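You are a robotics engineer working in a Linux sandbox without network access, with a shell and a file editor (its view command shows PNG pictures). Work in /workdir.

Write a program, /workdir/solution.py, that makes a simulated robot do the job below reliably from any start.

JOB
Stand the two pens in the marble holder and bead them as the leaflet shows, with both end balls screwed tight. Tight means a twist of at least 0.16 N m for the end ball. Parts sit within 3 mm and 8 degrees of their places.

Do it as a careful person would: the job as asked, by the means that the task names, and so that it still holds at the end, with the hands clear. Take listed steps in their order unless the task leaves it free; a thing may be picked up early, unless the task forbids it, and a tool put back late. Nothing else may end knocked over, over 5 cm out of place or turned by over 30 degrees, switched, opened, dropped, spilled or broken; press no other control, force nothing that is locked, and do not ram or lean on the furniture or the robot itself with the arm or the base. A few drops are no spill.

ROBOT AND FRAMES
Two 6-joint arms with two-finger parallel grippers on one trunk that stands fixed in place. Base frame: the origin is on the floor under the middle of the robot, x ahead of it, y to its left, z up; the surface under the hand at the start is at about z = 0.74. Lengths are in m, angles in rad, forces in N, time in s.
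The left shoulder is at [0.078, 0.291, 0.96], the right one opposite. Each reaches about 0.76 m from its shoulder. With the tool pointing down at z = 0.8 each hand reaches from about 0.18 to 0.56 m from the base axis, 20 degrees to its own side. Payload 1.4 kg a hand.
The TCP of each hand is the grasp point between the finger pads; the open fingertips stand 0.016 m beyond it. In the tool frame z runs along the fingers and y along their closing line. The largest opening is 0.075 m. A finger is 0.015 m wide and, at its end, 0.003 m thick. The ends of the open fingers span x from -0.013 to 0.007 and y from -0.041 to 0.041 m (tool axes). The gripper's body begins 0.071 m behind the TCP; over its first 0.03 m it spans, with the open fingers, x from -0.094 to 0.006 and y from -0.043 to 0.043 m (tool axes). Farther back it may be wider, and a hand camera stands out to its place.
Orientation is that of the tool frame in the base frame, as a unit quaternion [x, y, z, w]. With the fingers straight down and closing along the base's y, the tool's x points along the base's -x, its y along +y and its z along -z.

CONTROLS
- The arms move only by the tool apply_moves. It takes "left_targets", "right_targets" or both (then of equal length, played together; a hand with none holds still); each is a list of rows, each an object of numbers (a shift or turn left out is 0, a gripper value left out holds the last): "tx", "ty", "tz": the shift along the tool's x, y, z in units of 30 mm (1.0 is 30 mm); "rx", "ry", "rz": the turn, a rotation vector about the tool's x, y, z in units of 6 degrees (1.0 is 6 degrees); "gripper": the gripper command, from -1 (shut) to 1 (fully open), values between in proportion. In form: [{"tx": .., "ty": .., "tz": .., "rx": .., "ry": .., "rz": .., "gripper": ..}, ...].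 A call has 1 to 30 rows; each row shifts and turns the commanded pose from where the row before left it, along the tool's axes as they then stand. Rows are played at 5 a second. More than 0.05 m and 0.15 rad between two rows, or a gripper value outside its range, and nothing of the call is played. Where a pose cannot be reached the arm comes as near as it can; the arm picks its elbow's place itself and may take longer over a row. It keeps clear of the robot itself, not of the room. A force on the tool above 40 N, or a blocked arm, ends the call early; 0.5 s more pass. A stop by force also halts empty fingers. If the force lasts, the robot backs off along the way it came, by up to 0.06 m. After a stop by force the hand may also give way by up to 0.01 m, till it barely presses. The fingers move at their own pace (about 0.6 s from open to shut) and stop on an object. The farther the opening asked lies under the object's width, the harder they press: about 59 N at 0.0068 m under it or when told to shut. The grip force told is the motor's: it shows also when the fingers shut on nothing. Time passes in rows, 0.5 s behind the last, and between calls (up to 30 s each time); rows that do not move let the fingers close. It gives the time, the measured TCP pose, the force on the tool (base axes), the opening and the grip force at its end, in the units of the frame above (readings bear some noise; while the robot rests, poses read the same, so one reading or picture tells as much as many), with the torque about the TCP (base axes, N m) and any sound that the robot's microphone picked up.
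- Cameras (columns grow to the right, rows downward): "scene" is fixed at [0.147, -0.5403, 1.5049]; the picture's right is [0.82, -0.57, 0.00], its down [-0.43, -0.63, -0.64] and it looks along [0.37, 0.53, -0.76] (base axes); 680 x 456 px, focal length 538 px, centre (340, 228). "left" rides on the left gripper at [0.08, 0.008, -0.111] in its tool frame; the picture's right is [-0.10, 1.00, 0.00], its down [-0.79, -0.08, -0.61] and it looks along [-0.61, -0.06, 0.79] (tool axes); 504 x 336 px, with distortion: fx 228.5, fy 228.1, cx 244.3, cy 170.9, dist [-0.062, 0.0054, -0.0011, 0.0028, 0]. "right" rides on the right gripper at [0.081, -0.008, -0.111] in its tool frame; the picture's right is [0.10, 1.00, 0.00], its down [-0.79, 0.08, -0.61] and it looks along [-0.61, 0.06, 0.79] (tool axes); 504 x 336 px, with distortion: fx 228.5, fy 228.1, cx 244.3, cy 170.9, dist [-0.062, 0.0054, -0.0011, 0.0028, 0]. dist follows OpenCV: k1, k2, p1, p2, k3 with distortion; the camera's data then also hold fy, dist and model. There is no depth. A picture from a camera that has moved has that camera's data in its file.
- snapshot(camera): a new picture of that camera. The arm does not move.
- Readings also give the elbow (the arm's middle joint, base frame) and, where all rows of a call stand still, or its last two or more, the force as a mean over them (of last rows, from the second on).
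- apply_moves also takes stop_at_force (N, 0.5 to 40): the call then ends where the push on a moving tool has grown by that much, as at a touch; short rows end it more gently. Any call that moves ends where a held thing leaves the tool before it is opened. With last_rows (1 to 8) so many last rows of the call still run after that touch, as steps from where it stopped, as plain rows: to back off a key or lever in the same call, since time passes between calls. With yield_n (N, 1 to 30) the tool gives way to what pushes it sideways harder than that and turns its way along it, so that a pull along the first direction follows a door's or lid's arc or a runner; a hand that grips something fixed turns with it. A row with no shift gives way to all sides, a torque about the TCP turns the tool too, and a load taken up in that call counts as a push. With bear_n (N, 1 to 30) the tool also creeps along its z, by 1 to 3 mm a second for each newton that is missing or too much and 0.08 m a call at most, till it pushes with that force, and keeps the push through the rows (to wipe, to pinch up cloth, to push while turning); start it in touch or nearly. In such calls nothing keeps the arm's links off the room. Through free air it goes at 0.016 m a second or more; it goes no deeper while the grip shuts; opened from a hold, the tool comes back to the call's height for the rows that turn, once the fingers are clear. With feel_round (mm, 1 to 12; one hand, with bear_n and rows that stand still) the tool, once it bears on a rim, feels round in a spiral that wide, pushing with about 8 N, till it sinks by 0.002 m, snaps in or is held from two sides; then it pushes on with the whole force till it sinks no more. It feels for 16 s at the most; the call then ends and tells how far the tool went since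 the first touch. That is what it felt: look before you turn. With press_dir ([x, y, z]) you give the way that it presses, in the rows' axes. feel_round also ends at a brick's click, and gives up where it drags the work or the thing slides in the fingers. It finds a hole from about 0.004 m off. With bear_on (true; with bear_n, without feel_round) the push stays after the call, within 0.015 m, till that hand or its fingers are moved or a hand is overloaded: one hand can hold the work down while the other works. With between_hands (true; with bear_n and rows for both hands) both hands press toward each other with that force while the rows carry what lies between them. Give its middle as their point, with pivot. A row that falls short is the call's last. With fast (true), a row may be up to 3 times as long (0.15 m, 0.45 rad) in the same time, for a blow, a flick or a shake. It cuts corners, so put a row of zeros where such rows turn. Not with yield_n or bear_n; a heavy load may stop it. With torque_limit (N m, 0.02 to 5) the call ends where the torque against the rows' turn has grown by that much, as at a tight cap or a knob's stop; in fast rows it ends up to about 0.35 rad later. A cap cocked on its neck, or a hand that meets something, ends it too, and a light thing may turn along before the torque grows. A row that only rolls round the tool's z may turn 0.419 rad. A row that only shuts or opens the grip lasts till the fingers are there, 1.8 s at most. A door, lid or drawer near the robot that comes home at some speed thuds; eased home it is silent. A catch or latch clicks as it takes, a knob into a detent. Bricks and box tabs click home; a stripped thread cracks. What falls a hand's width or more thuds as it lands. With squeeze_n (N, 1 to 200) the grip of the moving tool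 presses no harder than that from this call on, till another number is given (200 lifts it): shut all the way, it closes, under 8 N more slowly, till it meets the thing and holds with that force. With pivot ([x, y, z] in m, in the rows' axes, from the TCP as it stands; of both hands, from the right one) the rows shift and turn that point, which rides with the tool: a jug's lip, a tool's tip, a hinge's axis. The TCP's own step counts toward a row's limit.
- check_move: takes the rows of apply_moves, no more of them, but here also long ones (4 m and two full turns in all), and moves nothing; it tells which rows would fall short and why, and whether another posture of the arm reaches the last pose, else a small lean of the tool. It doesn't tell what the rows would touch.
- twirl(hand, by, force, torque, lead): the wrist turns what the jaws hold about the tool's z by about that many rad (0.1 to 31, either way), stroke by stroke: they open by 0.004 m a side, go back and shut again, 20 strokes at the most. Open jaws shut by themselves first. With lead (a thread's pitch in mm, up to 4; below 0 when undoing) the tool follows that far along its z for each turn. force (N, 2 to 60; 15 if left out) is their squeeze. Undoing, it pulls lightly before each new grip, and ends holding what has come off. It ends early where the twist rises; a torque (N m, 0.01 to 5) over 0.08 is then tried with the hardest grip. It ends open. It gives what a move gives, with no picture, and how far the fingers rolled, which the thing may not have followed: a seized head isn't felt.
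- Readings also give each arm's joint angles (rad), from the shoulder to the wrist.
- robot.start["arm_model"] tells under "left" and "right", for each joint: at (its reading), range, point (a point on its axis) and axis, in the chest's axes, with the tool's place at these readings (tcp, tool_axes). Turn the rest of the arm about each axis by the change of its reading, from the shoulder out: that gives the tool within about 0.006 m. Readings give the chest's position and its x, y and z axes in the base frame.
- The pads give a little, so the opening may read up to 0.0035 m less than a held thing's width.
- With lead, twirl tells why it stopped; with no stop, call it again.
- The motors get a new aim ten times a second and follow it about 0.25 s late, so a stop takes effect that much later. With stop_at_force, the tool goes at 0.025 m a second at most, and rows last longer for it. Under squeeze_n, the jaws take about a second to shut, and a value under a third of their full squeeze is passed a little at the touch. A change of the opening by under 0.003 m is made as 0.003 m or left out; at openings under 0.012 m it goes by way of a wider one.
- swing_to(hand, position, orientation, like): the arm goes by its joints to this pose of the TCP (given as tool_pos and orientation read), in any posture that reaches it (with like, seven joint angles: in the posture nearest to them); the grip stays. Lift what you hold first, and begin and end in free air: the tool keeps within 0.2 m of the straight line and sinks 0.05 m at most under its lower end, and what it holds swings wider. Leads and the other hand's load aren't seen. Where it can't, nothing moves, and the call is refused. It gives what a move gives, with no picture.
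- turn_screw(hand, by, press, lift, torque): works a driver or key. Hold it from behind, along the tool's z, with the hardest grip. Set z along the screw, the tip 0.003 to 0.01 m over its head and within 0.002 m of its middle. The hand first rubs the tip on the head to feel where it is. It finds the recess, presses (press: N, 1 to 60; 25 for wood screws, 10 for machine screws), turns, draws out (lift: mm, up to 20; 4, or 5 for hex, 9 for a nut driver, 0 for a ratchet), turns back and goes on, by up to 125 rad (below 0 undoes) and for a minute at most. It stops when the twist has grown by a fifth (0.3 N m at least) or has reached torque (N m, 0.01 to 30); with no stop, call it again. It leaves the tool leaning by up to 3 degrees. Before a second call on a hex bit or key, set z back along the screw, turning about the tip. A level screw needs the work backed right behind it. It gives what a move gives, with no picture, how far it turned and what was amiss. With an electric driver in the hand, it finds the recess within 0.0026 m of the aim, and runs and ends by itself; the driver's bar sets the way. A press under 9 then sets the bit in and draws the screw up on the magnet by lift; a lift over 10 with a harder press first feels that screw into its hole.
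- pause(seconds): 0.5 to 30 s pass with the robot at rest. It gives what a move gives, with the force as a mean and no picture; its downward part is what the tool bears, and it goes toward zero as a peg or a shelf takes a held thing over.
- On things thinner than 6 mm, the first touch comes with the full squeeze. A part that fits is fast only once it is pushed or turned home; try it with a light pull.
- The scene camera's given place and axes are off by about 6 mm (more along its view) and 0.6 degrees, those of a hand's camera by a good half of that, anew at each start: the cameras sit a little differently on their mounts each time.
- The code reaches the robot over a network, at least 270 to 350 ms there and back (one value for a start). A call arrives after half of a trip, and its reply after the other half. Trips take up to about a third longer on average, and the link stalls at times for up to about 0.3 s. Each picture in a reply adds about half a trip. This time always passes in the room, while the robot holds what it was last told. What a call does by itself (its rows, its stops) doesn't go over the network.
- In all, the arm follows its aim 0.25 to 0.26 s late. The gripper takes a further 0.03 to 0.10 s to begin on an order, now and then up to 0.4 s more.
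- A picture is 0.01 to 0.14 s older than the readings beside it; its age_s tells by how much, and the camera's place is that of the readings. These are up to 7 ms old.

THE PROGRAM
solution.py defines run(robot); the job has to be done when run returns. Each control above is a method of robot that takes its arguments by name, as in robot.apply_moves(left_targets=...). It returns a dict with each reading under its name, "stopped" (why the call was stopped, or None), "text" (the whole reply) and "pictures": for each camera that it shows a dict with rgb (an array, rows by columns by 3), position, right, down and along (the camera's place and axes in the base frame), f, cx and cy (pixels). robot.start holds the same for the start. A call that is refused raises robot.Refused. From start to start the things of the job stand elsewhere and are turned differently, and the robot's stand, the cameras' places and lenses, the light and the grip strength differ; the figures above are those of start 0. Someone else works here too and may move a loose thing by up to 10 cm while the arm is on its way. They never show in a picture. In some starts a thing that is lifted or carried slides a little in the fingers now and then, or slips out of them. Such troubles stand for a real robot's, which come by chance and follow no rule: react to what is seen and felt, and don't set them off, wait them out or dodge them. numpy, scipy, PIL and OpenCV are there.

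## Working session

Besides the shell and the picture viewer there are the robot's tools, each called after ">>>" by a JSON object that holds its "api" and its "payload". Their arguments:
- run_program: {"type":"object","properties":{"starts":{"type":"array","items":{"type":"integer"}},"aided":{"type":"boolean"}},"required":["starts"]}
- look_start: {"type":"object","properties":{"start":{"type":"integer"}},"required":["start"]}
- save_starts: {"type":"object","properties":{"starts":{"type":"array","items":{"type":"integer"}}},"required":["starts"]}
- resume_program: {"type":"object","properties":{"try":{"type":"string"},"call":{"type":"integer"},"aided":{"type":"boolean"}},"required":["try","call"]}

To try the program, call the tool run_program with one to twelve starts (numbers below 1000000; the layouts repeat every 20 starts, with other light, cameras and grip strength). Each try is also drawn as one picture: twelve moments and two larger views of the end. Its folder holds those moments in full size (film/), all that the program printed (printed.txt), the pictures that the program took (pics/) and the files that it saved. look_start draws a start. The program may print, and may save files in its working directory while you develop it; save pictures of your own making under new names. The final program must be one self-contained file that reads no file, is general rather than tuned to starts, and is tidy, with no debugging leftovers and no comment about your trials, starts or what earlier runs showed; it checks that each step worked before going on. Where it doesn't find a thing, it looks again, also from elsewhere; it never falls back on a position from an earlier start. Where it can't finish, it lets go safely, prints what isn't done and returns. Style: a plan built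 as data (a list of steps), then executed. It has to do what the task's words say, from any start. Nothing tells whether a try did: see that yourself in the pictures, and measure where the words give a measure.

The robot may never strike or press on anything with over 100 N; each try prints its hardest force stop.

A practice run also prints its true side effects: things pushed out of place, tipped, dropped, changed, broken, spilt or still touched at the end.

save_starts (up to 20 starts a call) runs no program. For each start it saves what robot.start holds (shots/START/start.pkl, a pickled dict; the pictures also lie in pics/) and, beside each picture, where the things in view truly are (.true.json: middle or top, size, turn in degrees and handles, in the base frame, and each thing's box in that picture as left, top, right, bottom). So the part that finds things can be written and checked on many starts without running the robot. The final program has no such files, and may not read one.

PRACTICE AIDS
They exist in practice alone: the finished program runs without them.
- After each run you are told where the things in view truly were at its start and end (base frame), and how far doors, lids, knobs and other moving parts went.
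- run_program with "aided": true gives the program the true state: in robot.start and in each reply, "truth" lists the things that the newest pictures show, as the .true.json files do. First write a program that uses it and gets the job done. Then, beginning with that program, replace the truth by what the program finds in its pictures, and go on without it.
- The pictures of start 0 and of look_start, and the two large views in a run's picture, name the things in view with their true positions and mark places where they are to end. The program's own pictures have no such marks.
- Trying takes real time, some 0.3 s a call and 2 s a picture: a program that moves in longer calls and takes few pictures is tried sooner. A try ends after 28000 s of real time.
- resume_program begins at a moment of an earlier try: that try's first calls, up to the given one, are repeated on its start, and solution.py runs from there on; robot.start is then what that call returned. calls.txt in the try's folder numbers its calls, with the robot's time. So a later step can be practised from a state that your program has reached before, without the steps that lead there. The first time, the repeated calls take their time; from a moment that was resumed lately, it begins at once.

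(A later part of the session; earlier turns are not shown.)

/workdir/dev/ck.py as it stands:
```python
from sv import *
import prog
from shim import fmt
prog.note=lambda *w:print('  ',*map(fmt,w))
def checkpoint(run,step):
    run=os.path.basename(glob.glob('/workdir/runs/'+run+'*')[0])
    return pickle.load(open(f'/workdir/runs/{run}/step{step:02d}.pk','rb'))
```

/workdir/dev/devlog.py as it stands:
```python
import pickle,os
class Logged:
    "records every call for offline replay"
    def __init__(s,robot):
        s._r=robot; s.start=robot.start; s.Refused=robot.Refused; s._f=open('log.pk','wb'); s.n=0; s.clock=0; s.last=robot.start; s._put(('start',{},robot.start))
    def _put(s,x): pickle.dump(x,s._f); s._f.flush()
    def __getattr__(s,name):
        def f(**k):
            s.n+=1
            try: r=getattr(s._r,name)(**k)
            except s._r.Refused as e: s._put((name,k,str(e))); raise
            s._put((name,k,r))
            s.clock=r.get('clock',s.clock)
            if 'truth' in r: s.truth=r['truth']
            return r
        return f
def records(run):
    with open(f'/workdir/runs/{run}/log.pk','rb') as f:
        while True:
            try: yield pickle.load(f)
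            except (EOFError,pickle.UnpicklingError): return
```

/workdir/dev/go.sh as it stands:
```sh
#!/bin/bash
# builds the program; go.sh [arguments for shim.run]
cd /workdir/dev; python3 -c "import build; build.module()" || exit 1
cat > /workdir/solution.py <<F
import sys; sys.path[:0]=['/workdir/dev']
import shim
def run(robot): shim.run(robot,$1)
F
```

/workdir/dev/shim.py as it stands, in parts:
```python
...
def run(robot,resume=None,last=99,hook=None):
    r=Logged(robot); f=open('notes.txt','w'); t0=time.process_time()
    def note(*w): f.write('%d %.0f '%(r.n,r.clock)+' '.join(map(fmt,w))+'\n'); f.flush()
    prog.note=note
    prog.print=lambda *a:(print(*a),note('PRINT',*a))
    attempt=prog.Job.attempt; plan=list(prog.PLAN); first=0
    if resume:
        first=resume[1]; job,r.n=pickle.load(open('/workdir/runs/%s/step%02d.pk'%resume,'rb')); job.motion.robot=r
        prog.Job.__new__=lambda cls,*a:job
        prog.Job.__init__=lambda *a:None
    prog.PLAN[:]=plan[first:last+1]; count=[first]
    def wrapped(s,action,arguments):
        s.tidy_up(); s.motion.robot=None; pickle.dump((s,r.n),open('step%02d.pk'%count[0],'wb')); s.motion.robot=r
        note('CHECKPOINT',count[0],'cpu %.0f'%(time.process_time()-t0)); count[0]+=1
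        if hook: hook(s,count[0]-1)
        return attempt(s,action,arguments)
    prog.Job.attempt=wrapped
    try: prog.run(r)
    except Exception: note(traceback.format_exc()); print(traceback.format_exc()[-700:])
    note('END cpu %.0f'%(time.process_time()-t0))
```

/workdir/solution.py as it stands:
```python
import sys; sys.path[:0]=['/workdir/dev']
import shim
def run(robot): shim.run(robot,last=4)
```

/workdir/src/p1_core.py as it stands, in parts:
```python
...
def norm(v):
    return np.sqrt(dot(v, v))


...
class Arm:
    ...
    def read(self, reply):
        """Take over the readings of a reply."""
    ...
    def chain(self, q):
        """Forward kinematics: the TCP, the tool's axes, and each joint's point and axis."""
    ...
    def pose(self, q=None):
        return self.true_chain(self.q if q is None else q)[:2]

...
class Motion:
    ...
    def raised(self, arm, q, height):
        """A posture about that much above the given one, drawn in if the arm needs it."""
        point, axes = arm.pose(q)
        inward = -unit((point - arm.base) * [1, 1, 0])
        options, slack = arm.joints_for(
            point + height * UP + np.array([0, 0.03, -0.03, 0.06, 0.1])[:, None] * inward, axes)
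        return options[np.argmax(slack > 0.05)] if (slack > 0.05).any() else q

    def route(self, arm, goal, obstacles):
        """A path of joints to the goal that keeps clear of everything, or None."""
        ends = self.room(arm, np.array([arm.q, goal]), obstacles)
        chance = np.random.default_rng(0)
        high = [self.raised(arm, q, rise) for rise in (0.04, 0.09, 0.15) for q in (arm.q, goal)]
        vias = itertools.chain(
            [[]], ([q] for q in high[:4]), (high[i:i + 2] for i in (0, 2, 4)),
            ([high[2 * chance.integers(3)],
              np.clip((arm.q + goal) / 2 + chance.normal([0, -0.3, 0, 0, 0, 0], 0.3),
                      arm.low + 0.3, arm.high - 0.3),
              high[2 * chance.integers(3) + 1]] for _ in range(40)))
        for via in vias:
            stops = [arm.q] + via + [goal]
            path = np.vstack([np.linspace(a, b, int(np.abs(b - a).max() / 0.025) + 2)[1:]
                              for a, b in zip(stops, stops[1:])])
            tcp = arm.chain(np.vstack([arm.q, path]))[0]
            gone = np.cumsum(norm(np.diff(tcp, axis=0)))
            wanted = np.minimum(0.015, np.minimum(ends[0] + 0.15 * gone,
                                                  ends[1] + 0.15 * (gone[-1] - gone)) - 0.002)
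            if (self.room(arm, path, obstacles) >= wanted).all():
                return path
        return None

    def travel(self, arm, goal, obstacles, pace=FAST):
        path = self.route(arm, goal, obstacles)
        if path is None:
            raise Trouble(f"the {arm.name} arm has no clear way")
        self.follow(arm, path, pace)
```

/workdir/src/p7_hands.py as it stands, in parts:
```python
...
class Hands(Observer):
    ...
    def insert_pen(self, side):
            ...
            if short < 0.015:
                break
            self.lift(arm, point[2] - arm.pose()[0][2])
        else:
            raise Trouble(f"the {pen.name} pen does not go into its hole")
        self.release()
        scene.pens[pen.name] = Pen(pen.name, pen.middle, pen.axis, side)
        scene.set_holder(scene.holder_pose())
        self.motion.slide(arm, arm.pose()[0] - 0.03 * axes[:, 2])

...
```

```bash
cd /workdir; python3 - <<'E'
p='src/p1_core.py'; s=open(p).read()
old=s[s.index("    def route(self"):s.index("    def travel(self")]
new='''    def route(self, arm, goal, obstacles):
        """A path of joints to the goal that keeps well clear of everything, or the next best, or None."""
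        ends = self.room(arm, np.array([arm.q, goal]), obstacles)
        chance, tight = np.random.default_rng(0), []
        high = [self.raised(arm, q, rise) for rise in (0.04, 0.09, 0.15) for q in (arm.q, goal)]
        vias = itertools.chain(
            [[]], ([q] for q in high[:4]), (high[i:i + 2] for i in (0, 2, 4)),
            ([high[2 * chance.integers(3)],
              np.clip((arm.q + goal) / 2 + chance.normal([0, -0.3, 0, 0, 0, 0], 0.3),
                      arm.low + 0.3, arm.high - 0.3),
              high[2 * chance.integers(3) + 1]] for _ in range(40)))
        for via in vias:
            stops = [arm.q] + via + [goal]
            path = np.vstack([np.linspace(a, b, int(np.abs(b - a).max() / 0.025) + 2)[1:]
                              for a, b in zip(stops, stops[1:])])
            gone = np.cumsum(norm(np.diff(arm.chain(np.vstack([arm.q, path]))[0], axis=0)))
            wanted = np.minimum(ends[0] + 0.15 * gone, ends[1] + 0.15 * (gone[-1] - gone)) - 0.002
            room = self.room(arm, path, obstacles)
            lack = (np.minimum(wanted, 0.013) - room).max()
            if lack <= 0:
                return path
            if (room > np.minimum(wanted - 0.002, 0.004)).all():
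                tight.append((lack + 0.01 * gone[-1], path))
        return min(tight, key=lambda option: option[0], default=(0, None))[1]

'''
s=s.replace(old,new); open(p,'w').write(s)
p='src/p7_hands.py'; s=open(p).read()
s=s.replace("arm.pose()[0] - 0.03 * axes[:, 2])","arm.pose()[0] - 0.035 * axes[:, 2])")
open(p,'w').write(s)
p='dev/shim.py'; s=open(p).read()
s=s.replace("print(traceback.format_exc()[-700:])","print(traceback.format_exc()[-250:])").replace("note(traceback.format_exc());","open('error.txt','w').write(traceback.format_exc());")
s=s.replace("prog.print=lambda *a:(print(*a),note('PRINT',*a))","prog.print=lambda *a:(print(*[str(x)[:90] for x in a]),note('PRINT',*[str(x)[:110] for x in a]))")
open(p,'w').write(s)
E
cd dev; cat > t26.py <<'E'
from ck import *
for run in sys.argv[1:]:
    job,n=checkpoint(run,1)
    for i,(nm,k,r) in enumerate(records(run)):
        if i<60: continue
        if 'left_tool_pos' in r:
            for a in job.arms: a.read(r)
        a=job.arms[0]; p,R=a.pose()
        pens=[t for t in r.get('truth',[]) if 'beadable' in t['name']]
        t=min(pens,key=lambda t:norm(p-t['centre'])) if pens else None
        print(i,nm[:4],len(k.get('left_targets',[])),len(k.get('right_targets',[])),'w %.1f f %.0f'%(a.width*1e3,a.squeeze),'pitch %.0f'%np.degrees(np.arccos(-R[2,2])),t and t['tilt'],r.get('sound',''))
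E
python3 t26.py 036_start12; cd ..; dev/go.sh "last=4"
```

```text
60 appl 1 0 w 24.0 f 0 pitch 5 90 
61 appl 1 0 w 1.9 f 54 pitch 5 90 
62 appl 3 0 w 1.9 f 53 pitch 5 90 
63 appl 3 0 w 1.9 f 53 pitch 5 90 
64 appl 30 0 w 1.9 f 53 pitch 85 0 
65 appl 5 0 w 1.9 f 53 pitch 85 0 
66 snap 0 0 w 1.9 f 53 pitch 85 0 
67 appl 30 0 w 1.9 f 53 pitch 62 24 
68 appl 1 0 w 1.9 f 53 pitch 62 23 
69 appl 0 17 w 1.9 f 53 pitch 62 23 
70 snap 0 0 w 1.9 f 53 pitch 62 23 
71 appl 0 17 w 1.9 f 53 pitch 62 23 
72 appl 19 0 w 1.9 f 53 pitch 84 2 
73 appl 0 14 w 1.9 f 53 pitch 84 2 
74 snap 0 0 w 1.9 f 53 pitch 84 2 
75 appl 4 0 w 1.9 f 53 pitch 83 2 
76 appl 1 0 w 1.9 f 53 pitch 84 2 
77 snap 0 0 w 1.9 f 53 pitch 84 2 
78 appl 1 0 w 1.9 f 53 pitch 84 2 
79 appl 8 0 w 2.2 f 53 pitch 84 2 
80 appl 1 0 w 24.0 f 0 pitch 84 0 
81 appl 5 0 w 24.0 f 0 pitch 84 0 
```

>>> {"api": "run_program", "payload": {"starts": [15,9,12], "aided": true}}

```text
start 15: the program ran to its end; ended at 291 s after 151 calls; force stops 0; side effects: pn bead04 is still touched; picture: runs/037_start15/film.png
truly, at the start (base frame, m): marble pen holder middle [0.409, 0.103, 0.768], turned 165.0 degrees; beadable pen middle [0.243, 0.059, 0.758], turned -179.0 degrees; round bead middle [0.329, -0.202, 0.748], turned -45.0 degrees; disc bead middle [0.365, 0.272, 0.759], turned -99.0 degrees; melon bead middle [0.203, -0.068, 0.748], turned -79.0 degrees; disc bead middle [0.291, -0.079, 0.759], turned -88.0 degrees; round bead middle [0.202, 0.044, 0.748], turned 85.0 degrees; beadable pen middle [0.297, 0.059, 0.758], turned 1.0 degrees; round bead middle [0.22, 0.3, 0.748], turned 94.0 degrees; hexagon bead middle [0.393, -0.219, 0.748], turned -14.0 degrees; barrel bead middle [0.404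, 0.259, 0.758], turned 148.0 degrees; hexagon bead middle [0.338, 0.024, 0.748], turned 165.0 degrees; end ball middle [0.243, 0.169, 0.749], turned -10.0 degrees; end ball middle [0.435, -0.042, 0.749], turned 151.0 degrees; spare bead middle [0.297, 0.226, 0.763], turned -99.0 degrees; pen rest middle [0.27, 0.088, 0.747], turned -90.0 degrees
truly, at the end (base frame, m): marble pen holder middle [0.409, 0.103, 0.768], turned 165.0 degrees; beadable pen middle [0.374, 0.113, 0.827], turned -74.0 degrees; round bead middle [0.329, -0.202, 0.748], turned -45.0 degrees; disc bead middle [0.365, 0.272, 0.759], turned -99.0 degrees; melon bead middle [0.203, -0.068, 0.748], turned -79.0 degrees; disc bead middle [0.291, -0.079, 0.759], turned -88.0 degrees; round bead middle [0.291, 0.401, 1.042], turned 73.0 degrees; beadable pen middle [0.443, 0.094, 0.827], turned -54.0 degrees; round bead middle [0.22, 0.3, 0.748], turned 94.0 degrees; hexagon bead middle [0.393, -0.219, 0.748], turned -14.0 degrees; barrel bead middle [0.404, 0.259, 0.758], turned 148.0 degrees; hexagon bead middle [0.338, 0.024, 0.748], turned 165.0 degrees; end ball middle [0.243, 0.169, 0.749], turned -10.0 degrees; end ball middle [0.435, -0.042, 0.749], turned 151.0 degrees; letter tile middle [0.37, -0.44, 0.769], turned -90.0 degrees; tile holder middle [0.325, -0.44, 0.751], turned -90.0 degrees
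Trouble: the pink round does not go onto the rod
Not done: thread a pink round on the gold pen; thread a white disc on the gold pen

start 9: the program ran to its end; ended at 333 s after 170 calls; force stops 0; side effects: none; picture: runs/037_start9/film.png
truly, at the start (base frame, m): marble pen holder middle [0.381, 0.04, 0.768], turned -77.0 degrees; beadable pen middle [0.238, -0.005, 0.758], turned -175.0 degrees; round bead middle [0.331, -0.297, 0.748], turned -131.0 degrees; disc bead middle [0.325, 0.218, 0.759], turned -90.0 degrees; melon bead middle [0.194, -0.133, 0.748], turned -151.0 degrees; disc bead middle [0.264, -0.163, 0.759], turned -90.0 degrees; round bead middle [0.36, 0.27, 0.748], turned -108.0 degrees; beadable pen middle [0.291, -0.001, 0.758], turned 5.0 degrees; round bead middle [0.438, 0.184, 0.758], turned -54.0 degrees; hexagon bead middle [0.195, -0.047, 0.748], turned -151.0 degrees; barrel bead middle [0.221, 0.138, 0.748], turned -94.0 degrees; hexagon bead middle [0.402, -0.096, 0.748], turned 161.0 degrees; end ball middle [0.424, 0.259, 0.749], turned -52.0 degrees; end ball middle [0.462, 0.058, 0.749], turned 151.0 degrees; pen rest middle [0.262, 0.026, 0.747], turned -86.0 degrees; spare bead middle [0.265, 0.162, 0.763], turned -90.0 degrees
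truly, at the end (base frame, m): marble pen holder middle [0.381, 0.04, 0.768], turned -77.0 degrees; beadable pen middle [0.373, 0.075, 0.827], turned 1.0 degrees; round bead middle [0.331, -0.297, 0.748], turned -131.0 degrees; disc bead middle [0.373, 0.075, 0.856], turned -11.0 degrees; melon bead middle [0.194, -0.133, 0.748], turned -151.0 degrees; disc bead middle [0.264, -0.163, 0.759], turned -90.0 degrees; round bead middle [0.373, 0.075, 0.844], turned -38.0 degrees; beadable pen middle [0.389, 0.005, 0.827], turned -20.0 degrees; round bead middle [0.438, 0.184, 0.758], turned -54.0 degrees; barrel bead middle [0.221, 0.138, 0.748], turned -94.0 degrees; hexagon bead middle [0.402, -0.096, 0.748], turned 161.0 degrees; end ball middle [0.424, 0.259, 0.749], turned -52.0 degrees; end ball middle [0.462, 0.058, 0.749], turned 151.0 degrees; letter tile middle [0.278, -0.49, 0.769], turned -90.0 degrees; letter tile middle [0.232, -0.49, 0.769], turned -90.0 degrees; letter tile middle [0.324, -0.49, 0.769], turned -90.0 degrees
Both pens stand beaded in the holder, with their end balls tight.

start 12: the program ran to its end; ended at 205 s after 99 calls; force stops 0; side effects: none; picture: runs/037_start12/film.png
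truly, at the start (base frame, m): marble pen holder middle [0.436, -0.062, 0.768], turned -48.0 degrees; beadable pen middle [0.238, -0.055, 0.758], turned 179.0 degrees; round bead middle [0.343, -0.015, 0.748], turned -155.0 degrees; disc bead middle [0.305, 0.163, 0.759], turned -93.0 degrees; melon bead middle [0.351, -0.308, 0.748], turned 51.0 degrees; disc bead middle [0.255, -0.191, 0.759], turned -87.0 degrees; round bead middle [0.348, 0.216, 0.748], turned 162.0 degrees; beadable pen middle [0.291, -0.057, 0.758], turned -1.0 degrees; round bead middle [0.351, 0.081, 0.758], turned 9.0 degrees; hexagon bead middle [0.302, -0.305, 0.748], turned 10.0 degrees; barrel bead middle [0.492, 0.082, 0.748], turned -137.0 degrees; hexagon bead middle [0.176, -0.198, 0.748], turned -154.0 degrees; end ball middle [0.303, 0.216, 0.749], turned 34.0 degrees; end ball middle [0.356, -0.209, 0.759], turned 92.0 degrees; spare bead middle [0.241, 0.11, 0.763], turned -93.0 degrees; bead board middle [0.333, 0.133, 0.751], turned -93.0 degrees
truly, at the end (base frame, m): marble pen holder middle [0.436, -0.062, 0.768], turned -48.0 degrees; beadable pen middle [0.412, -0.035, 0.827], turned -87.0 degrees; round bead middle [0.343, -0.015, 0.748], turned -155.0 degrees; disc bead middle [0.305, 0.163, 0.759], turned -93.0 degrees; melon bead middle [0.351, -0.308, 0.748], turned 51.0 degrees; disc bead middle [0.255, -0.191, 0.759], turned -87.0 degrees; round bead middle [0.348, 0.216, 0.748], turned 162.0 degrees; beadable pen middle [0.292, -0.057, 0.758], turned -2.0 degrees; round bead middle [0.351, 0.081, 0.758], turned 9.0 degrees; hexagon bead middle [0.302, -0.305, 0.748], turned 10.0 degrees; hexagon bead middle [0.176, -0.198, 0.748], turned -154.0 degrees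; end ball middle [0.303, 0.216, 0.749], turned 34.0 degrees; end ball middle [0.356, -0.209, 0.759], turned 92.0 degrees; letter tile middle [0.232, -0.54, 0.769], turned -90.0 degrees; letter tile middle [0.324, -0.54, 0.769], turned -90.0 degrees; letter tile middle [0.37, -0.54, 0.769], turned -90.0 degrees
Trouble: the right hand does not hold the purple: it is 0.0 mm open
Not done: stand the purple pen in the holder; thread a pink round on the gold pen; thread
```

```bash
cd /workdir; for r in runs/037*; do echo $r; sed -n '/CHECKPOINT 2/,$p' $r/notes.txt | cut -c1-150; done
```

```text
runs/037_start12
75 154 CHECKPOINT 2 cpu 22
75 154 STEP stand purple -1
78 160 track [0.6 -0.9 -1.8] 0.501
84 174 purple 0.626 0.464 0 1.51
84 174 purple 0.585 0.464 0 -1.62
98 200 PRINT Trouble: the right hand does not hold the purple: it is 0.0 mm open
98 200 PRINT Not done: stand the purple pen in the holder; thread a pink round on the gold pen; thread a white disc on the 
99 205 END cpu 23
runs/037_start15
72 151 CHECKPOINT 2 cpu 22
72 151 STEP stand purple -1
75 157 track [0.058 0.422 -0.6] 0.518
81 172 purple 0.504 0.256 0 1.58
81 172 purple 0.529 0.256 0 -1.57
93 190 picked purple left [-0.5 -0 4.6] 2.2
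93 190 watched 0.593 0.132 -60.2
97 203 held pen [-0.014 -0.01 1] 0.596
99 205 track [-0.4 -2.1 -2.5] 0.523
99 205 pen right -2 0.6
99 205 line up [-0.036 0.042 0] [0.449 0.416 -0.561]
100 209 inserted 0.00864 [-1.1 1 2]
102 213 CHECKPOINT 3 cpu 23
102 213 STEP thread gold pink round
109 230 examined pink round [0.187 0.045 0.748] [0 0 1] 0.147 2
120 250 picked pink round left [-1.7 -0 10.7] 16.4
120 250 watched 0.547 0.0627 69.9
124 257 bead pink round left 1 0.602 1 [-0.869 -0.798 -0.469]
124 257 rod left -7.8 0.285
124 257 line up [7.6 -3.2 0] [6.9 -3.5 0.1]
126 259 bead pink round left 1 0.6 1 [-0.832 -0.732 -0.437]
126 259 rod left 2.08 0.318
126 259 line up [3.8 0.5 0] [-4.1 3.5 0.2]
128 261 bead pink round left 1 0.596 1 [-0.905 -0.797 -0.473]
128 261 rod left 1.11 0.305
128 261 line up [2.1 -0.5 0] [-1.5 -0.5 1]
132 266 before [-0.3 0.2 -5.2]
133 267 lowered 28.7 [-1.3 0.5 -0.5] [-0.4 -2.2 -7.3]
138 273 before [0.1 0.2 -4.8]
139 274 lowered 29.1 [-1.4 0.8 -0.9] [-0.3 -1.8 -6.9]
147 283 before [-0.7 -0 -5.5]
148 285 lowered 28.9 [3.3 -1.8 0.3] [-0.2 -1.6 -7.1]
150 287 PRINT Trouble: the pink round does not go onto the rod
150 287 PRINT Not done: thread a pink round on the gold pen; thread a white disc on the gold pen
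151 291 END cpu 26
runs/037_start9
73 154 CHECKPOINT 2 cpu 22
73 154 STEP stand purple -1
76 161 track [-0.4 -1.5 -2.2] 0.431
82 173 purple 0.53 0.683 0 1.67
82 173 purple 0.57 0.683 0 -1.47
92 189 picked purple left [-1.6 -0 5.8] 1.8
92 189 watched 0.499 0 -23.9
96 201 held pen [0.004 -0.011 1] 0.528
98 204 track [0.7 0.1 4.7] 0.425
98 204 pen right -2.17 0.466
98 204 line up [-2.6 0.4 0] [-1.9 0.2 -0]
100 208 inserted 2.54 [0.4 0.6 2.4]
102 211 CHECKPOINT 3 cpu 24
102 211 STEP thread gold pink round
108 226 examined pink round [0.35 0.276 0.748] [0 0 1] 0.176 2
119 241 picked pink round left [-0.3 -0 11.8] 16.4
119 241 watched 0.331 0 -29.9
124 254 bead pink round left 1 0.662 0.969 [-0.202 0.262 -0.344]
124 254 rod left 0.888 0.414
125 254 bead pink round right 0.594 0.59 1 [0.869 0.156 -0.247]
125 254 rod right -0.24 0.438
125 254 line up [-0.7 1.4 0] [-0.3 1.5 0.3]
128 257 bead pink round left 1 0.671 1 [-0.264 0.168 -0.343]
128 257 rod left 2.02 0.412
129 257 bead pink round right 0.594 0.578 1 [0.379 0.048 0]
129 257 rod right -0.617 0.435
129 257 line up [-0.4 1.9 0] [0.537 -0.092 0.461]
131 260 before [0.2 -0.3 -4.9]
132 262 lowered -0.0674 [0.7 0 1] [-0.1 -0 -36.1]
136 266 bead pink round right 1 0.496 0.938 [1.9 0.2 -0.4]
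136 266 CHECKPOINT 4 cpu 26
136 266 STEP thread gold white disc
142 280 examined white disc [0.316 0.222 0.759] [0 0 1] 0.17 2
155 303 picked white disc left [-0.1 -0 11.2] 15.7
155 303 watched 0.331 0 -29.9
161 316 bead white disc left 1 0.45 0.656 [0.705 0.885 0.124]
161 316 rod left 1.01 0.397
162 316 bead white disc right 0.531 0.402 0 [-5 -1.4 3.3]
162 316 rod right -0.797 0.413
162 316 line up [-0.042 -0.065 0] [-0.319 0.137 -0.499]
163 318 before [-0 -0.4 -4.8]
164 320 lowered -1.24 [0 0.8 1.1] [0.1 0.2 -37.2]
168 325 bead white disc right 1 0.445 1 [0.894 0.032 -0.763]
168 325 PRINT Both pens stand beaded in the holder, with their end balls tight.
170 333 END cpu 27
```

```bash
cd /workdir; ls; ls src dev; wc -l src/*.py; cat dev/go.sh; cat dev/shim.py
```

```text
dev
pics
runs
shots
solution.py
src
start0
tmp
dev:
__pycache__
aik.py
build.py
cal0.py
cal_0.pkl
cal_14.pkl
cal_15.pkl
cal_7.pkl
choose.py
ck.py
collect.py
data.py
devlog.py
fake.py
fing.py
go.sh
gt.py
hyst.py
last.py
lib.py
mont.py
pics.py
probe.py
probe2.py
prog.py
replay.py
selfc.py
selfc2.py
shim.py
showlog.py
survey0.py
sv.py
sweep.py
t1.py
t10.py
t11.py
t12.py
t13.py
t14.py
t15.py
t16.py
t17.py
t18.py
t19.py
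t2.py
t20.py
t21.py
t22.py
t23.py
t24.py
t25.py
t26.py
t27.py
t28.py
t29.py
t3.py
t4.py
t5.py
t6.py
t7.py
t8.py
tips.py
xb.py

src:
__pycache__
p1_core.py
p2a_view.py
p2b_maps.py
p3_calib.py
p4_scene.py
p5_plan.py
p6_look.py
p7_hands.py
p8_job.py
   472 src/p1_core.py
   174 src/p2a_view.py
   128 src/p2b_maps.py
    97 src/p3_calib.py
   499 src/p4_scene.py
   347 src/p5_plan.py
   196 src/p6_look.py
   371 src/p7_hands.py
    98 src/p8_job.py
  2382 total
#!/bin/bash
# builds the program; go.sh [arguments for shim.run]
cd /workdir/dev; python3 -c "import build; build.module()" || exit 1
cat > /workdir/solution.py <<F
import sys; sys.path[:0]=['/workdir/dev']
import shim
def run(robot): shim.run(robot,$1)
F
"runs the built program with a log of all calls, its notes saved, and a checkpoint before each step"
import sys; sys.path[:0]=['/workdir/dev']
import numpy as np, time, traceback, pickle, glob
import prog
from devlog import Logged
def fmt(w):
    if isinstance(w,(float,np.floating)): return '%.3g'%w
    if isinstance(w,np.ndarray): return '['+' '.join('%.4g'%round(float(x),3 if np.abs(w).max()<1.01 else 1) for x in w.ravel())+']'
    return str(w)
def run(robot,resume=None,last=99,hook=None):
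    r=Logged(robot); f=open('notes.txt','w'); t0=time.process_time()
    def note(*w): f.write('%d %.0f '%(r.n,r.clock)+' '.join(map(fmt,w))+'\n'); f.flush()
    prog.note=note
    prog.print=lambda *a:(print(*[str(x)[:90] for x in a]),note('PRINT',*[str(x)[:110] for x in a]))
    attempt=prog.Job.attempt; plan=list(prog.PLAN); first=0
    if resume:
        first=resume[1]; job,r.n=pickle.load(open('/workdir/runs/%s/step%02d.pk'%resume,'rb')); job.motion.robot=r
        prog.Job.__new__=lambda cls,*a:job
        prog.Job.__init__=lambda *a:None
    prog.PLAN[:]=plan[first:last+1]; count=[first]
    def wrapped(s,action,arguments):
        s.tidy_up(); s.motion.robot=None; pickle.dump((s,r.n),open('step%02d.pk'%count[0],'wb')); s.motion.robot=r
        note('CHECKPOINT',count[0],'cpu %.0f'%(time.process_time()-t0)); count[0]+=1
        if hook: hook(s,count[0]-1)
        return attempt(s,action,arguments)
    prog.Job.attempt=wrapped
    try: prog.run(r)
    except Exception: open('error.txt','w').write(traceback.format_exc()); print(traceback.format_exc()[-250:])
    note('END cpu %.0f'%(time.process_time()-t0))
```

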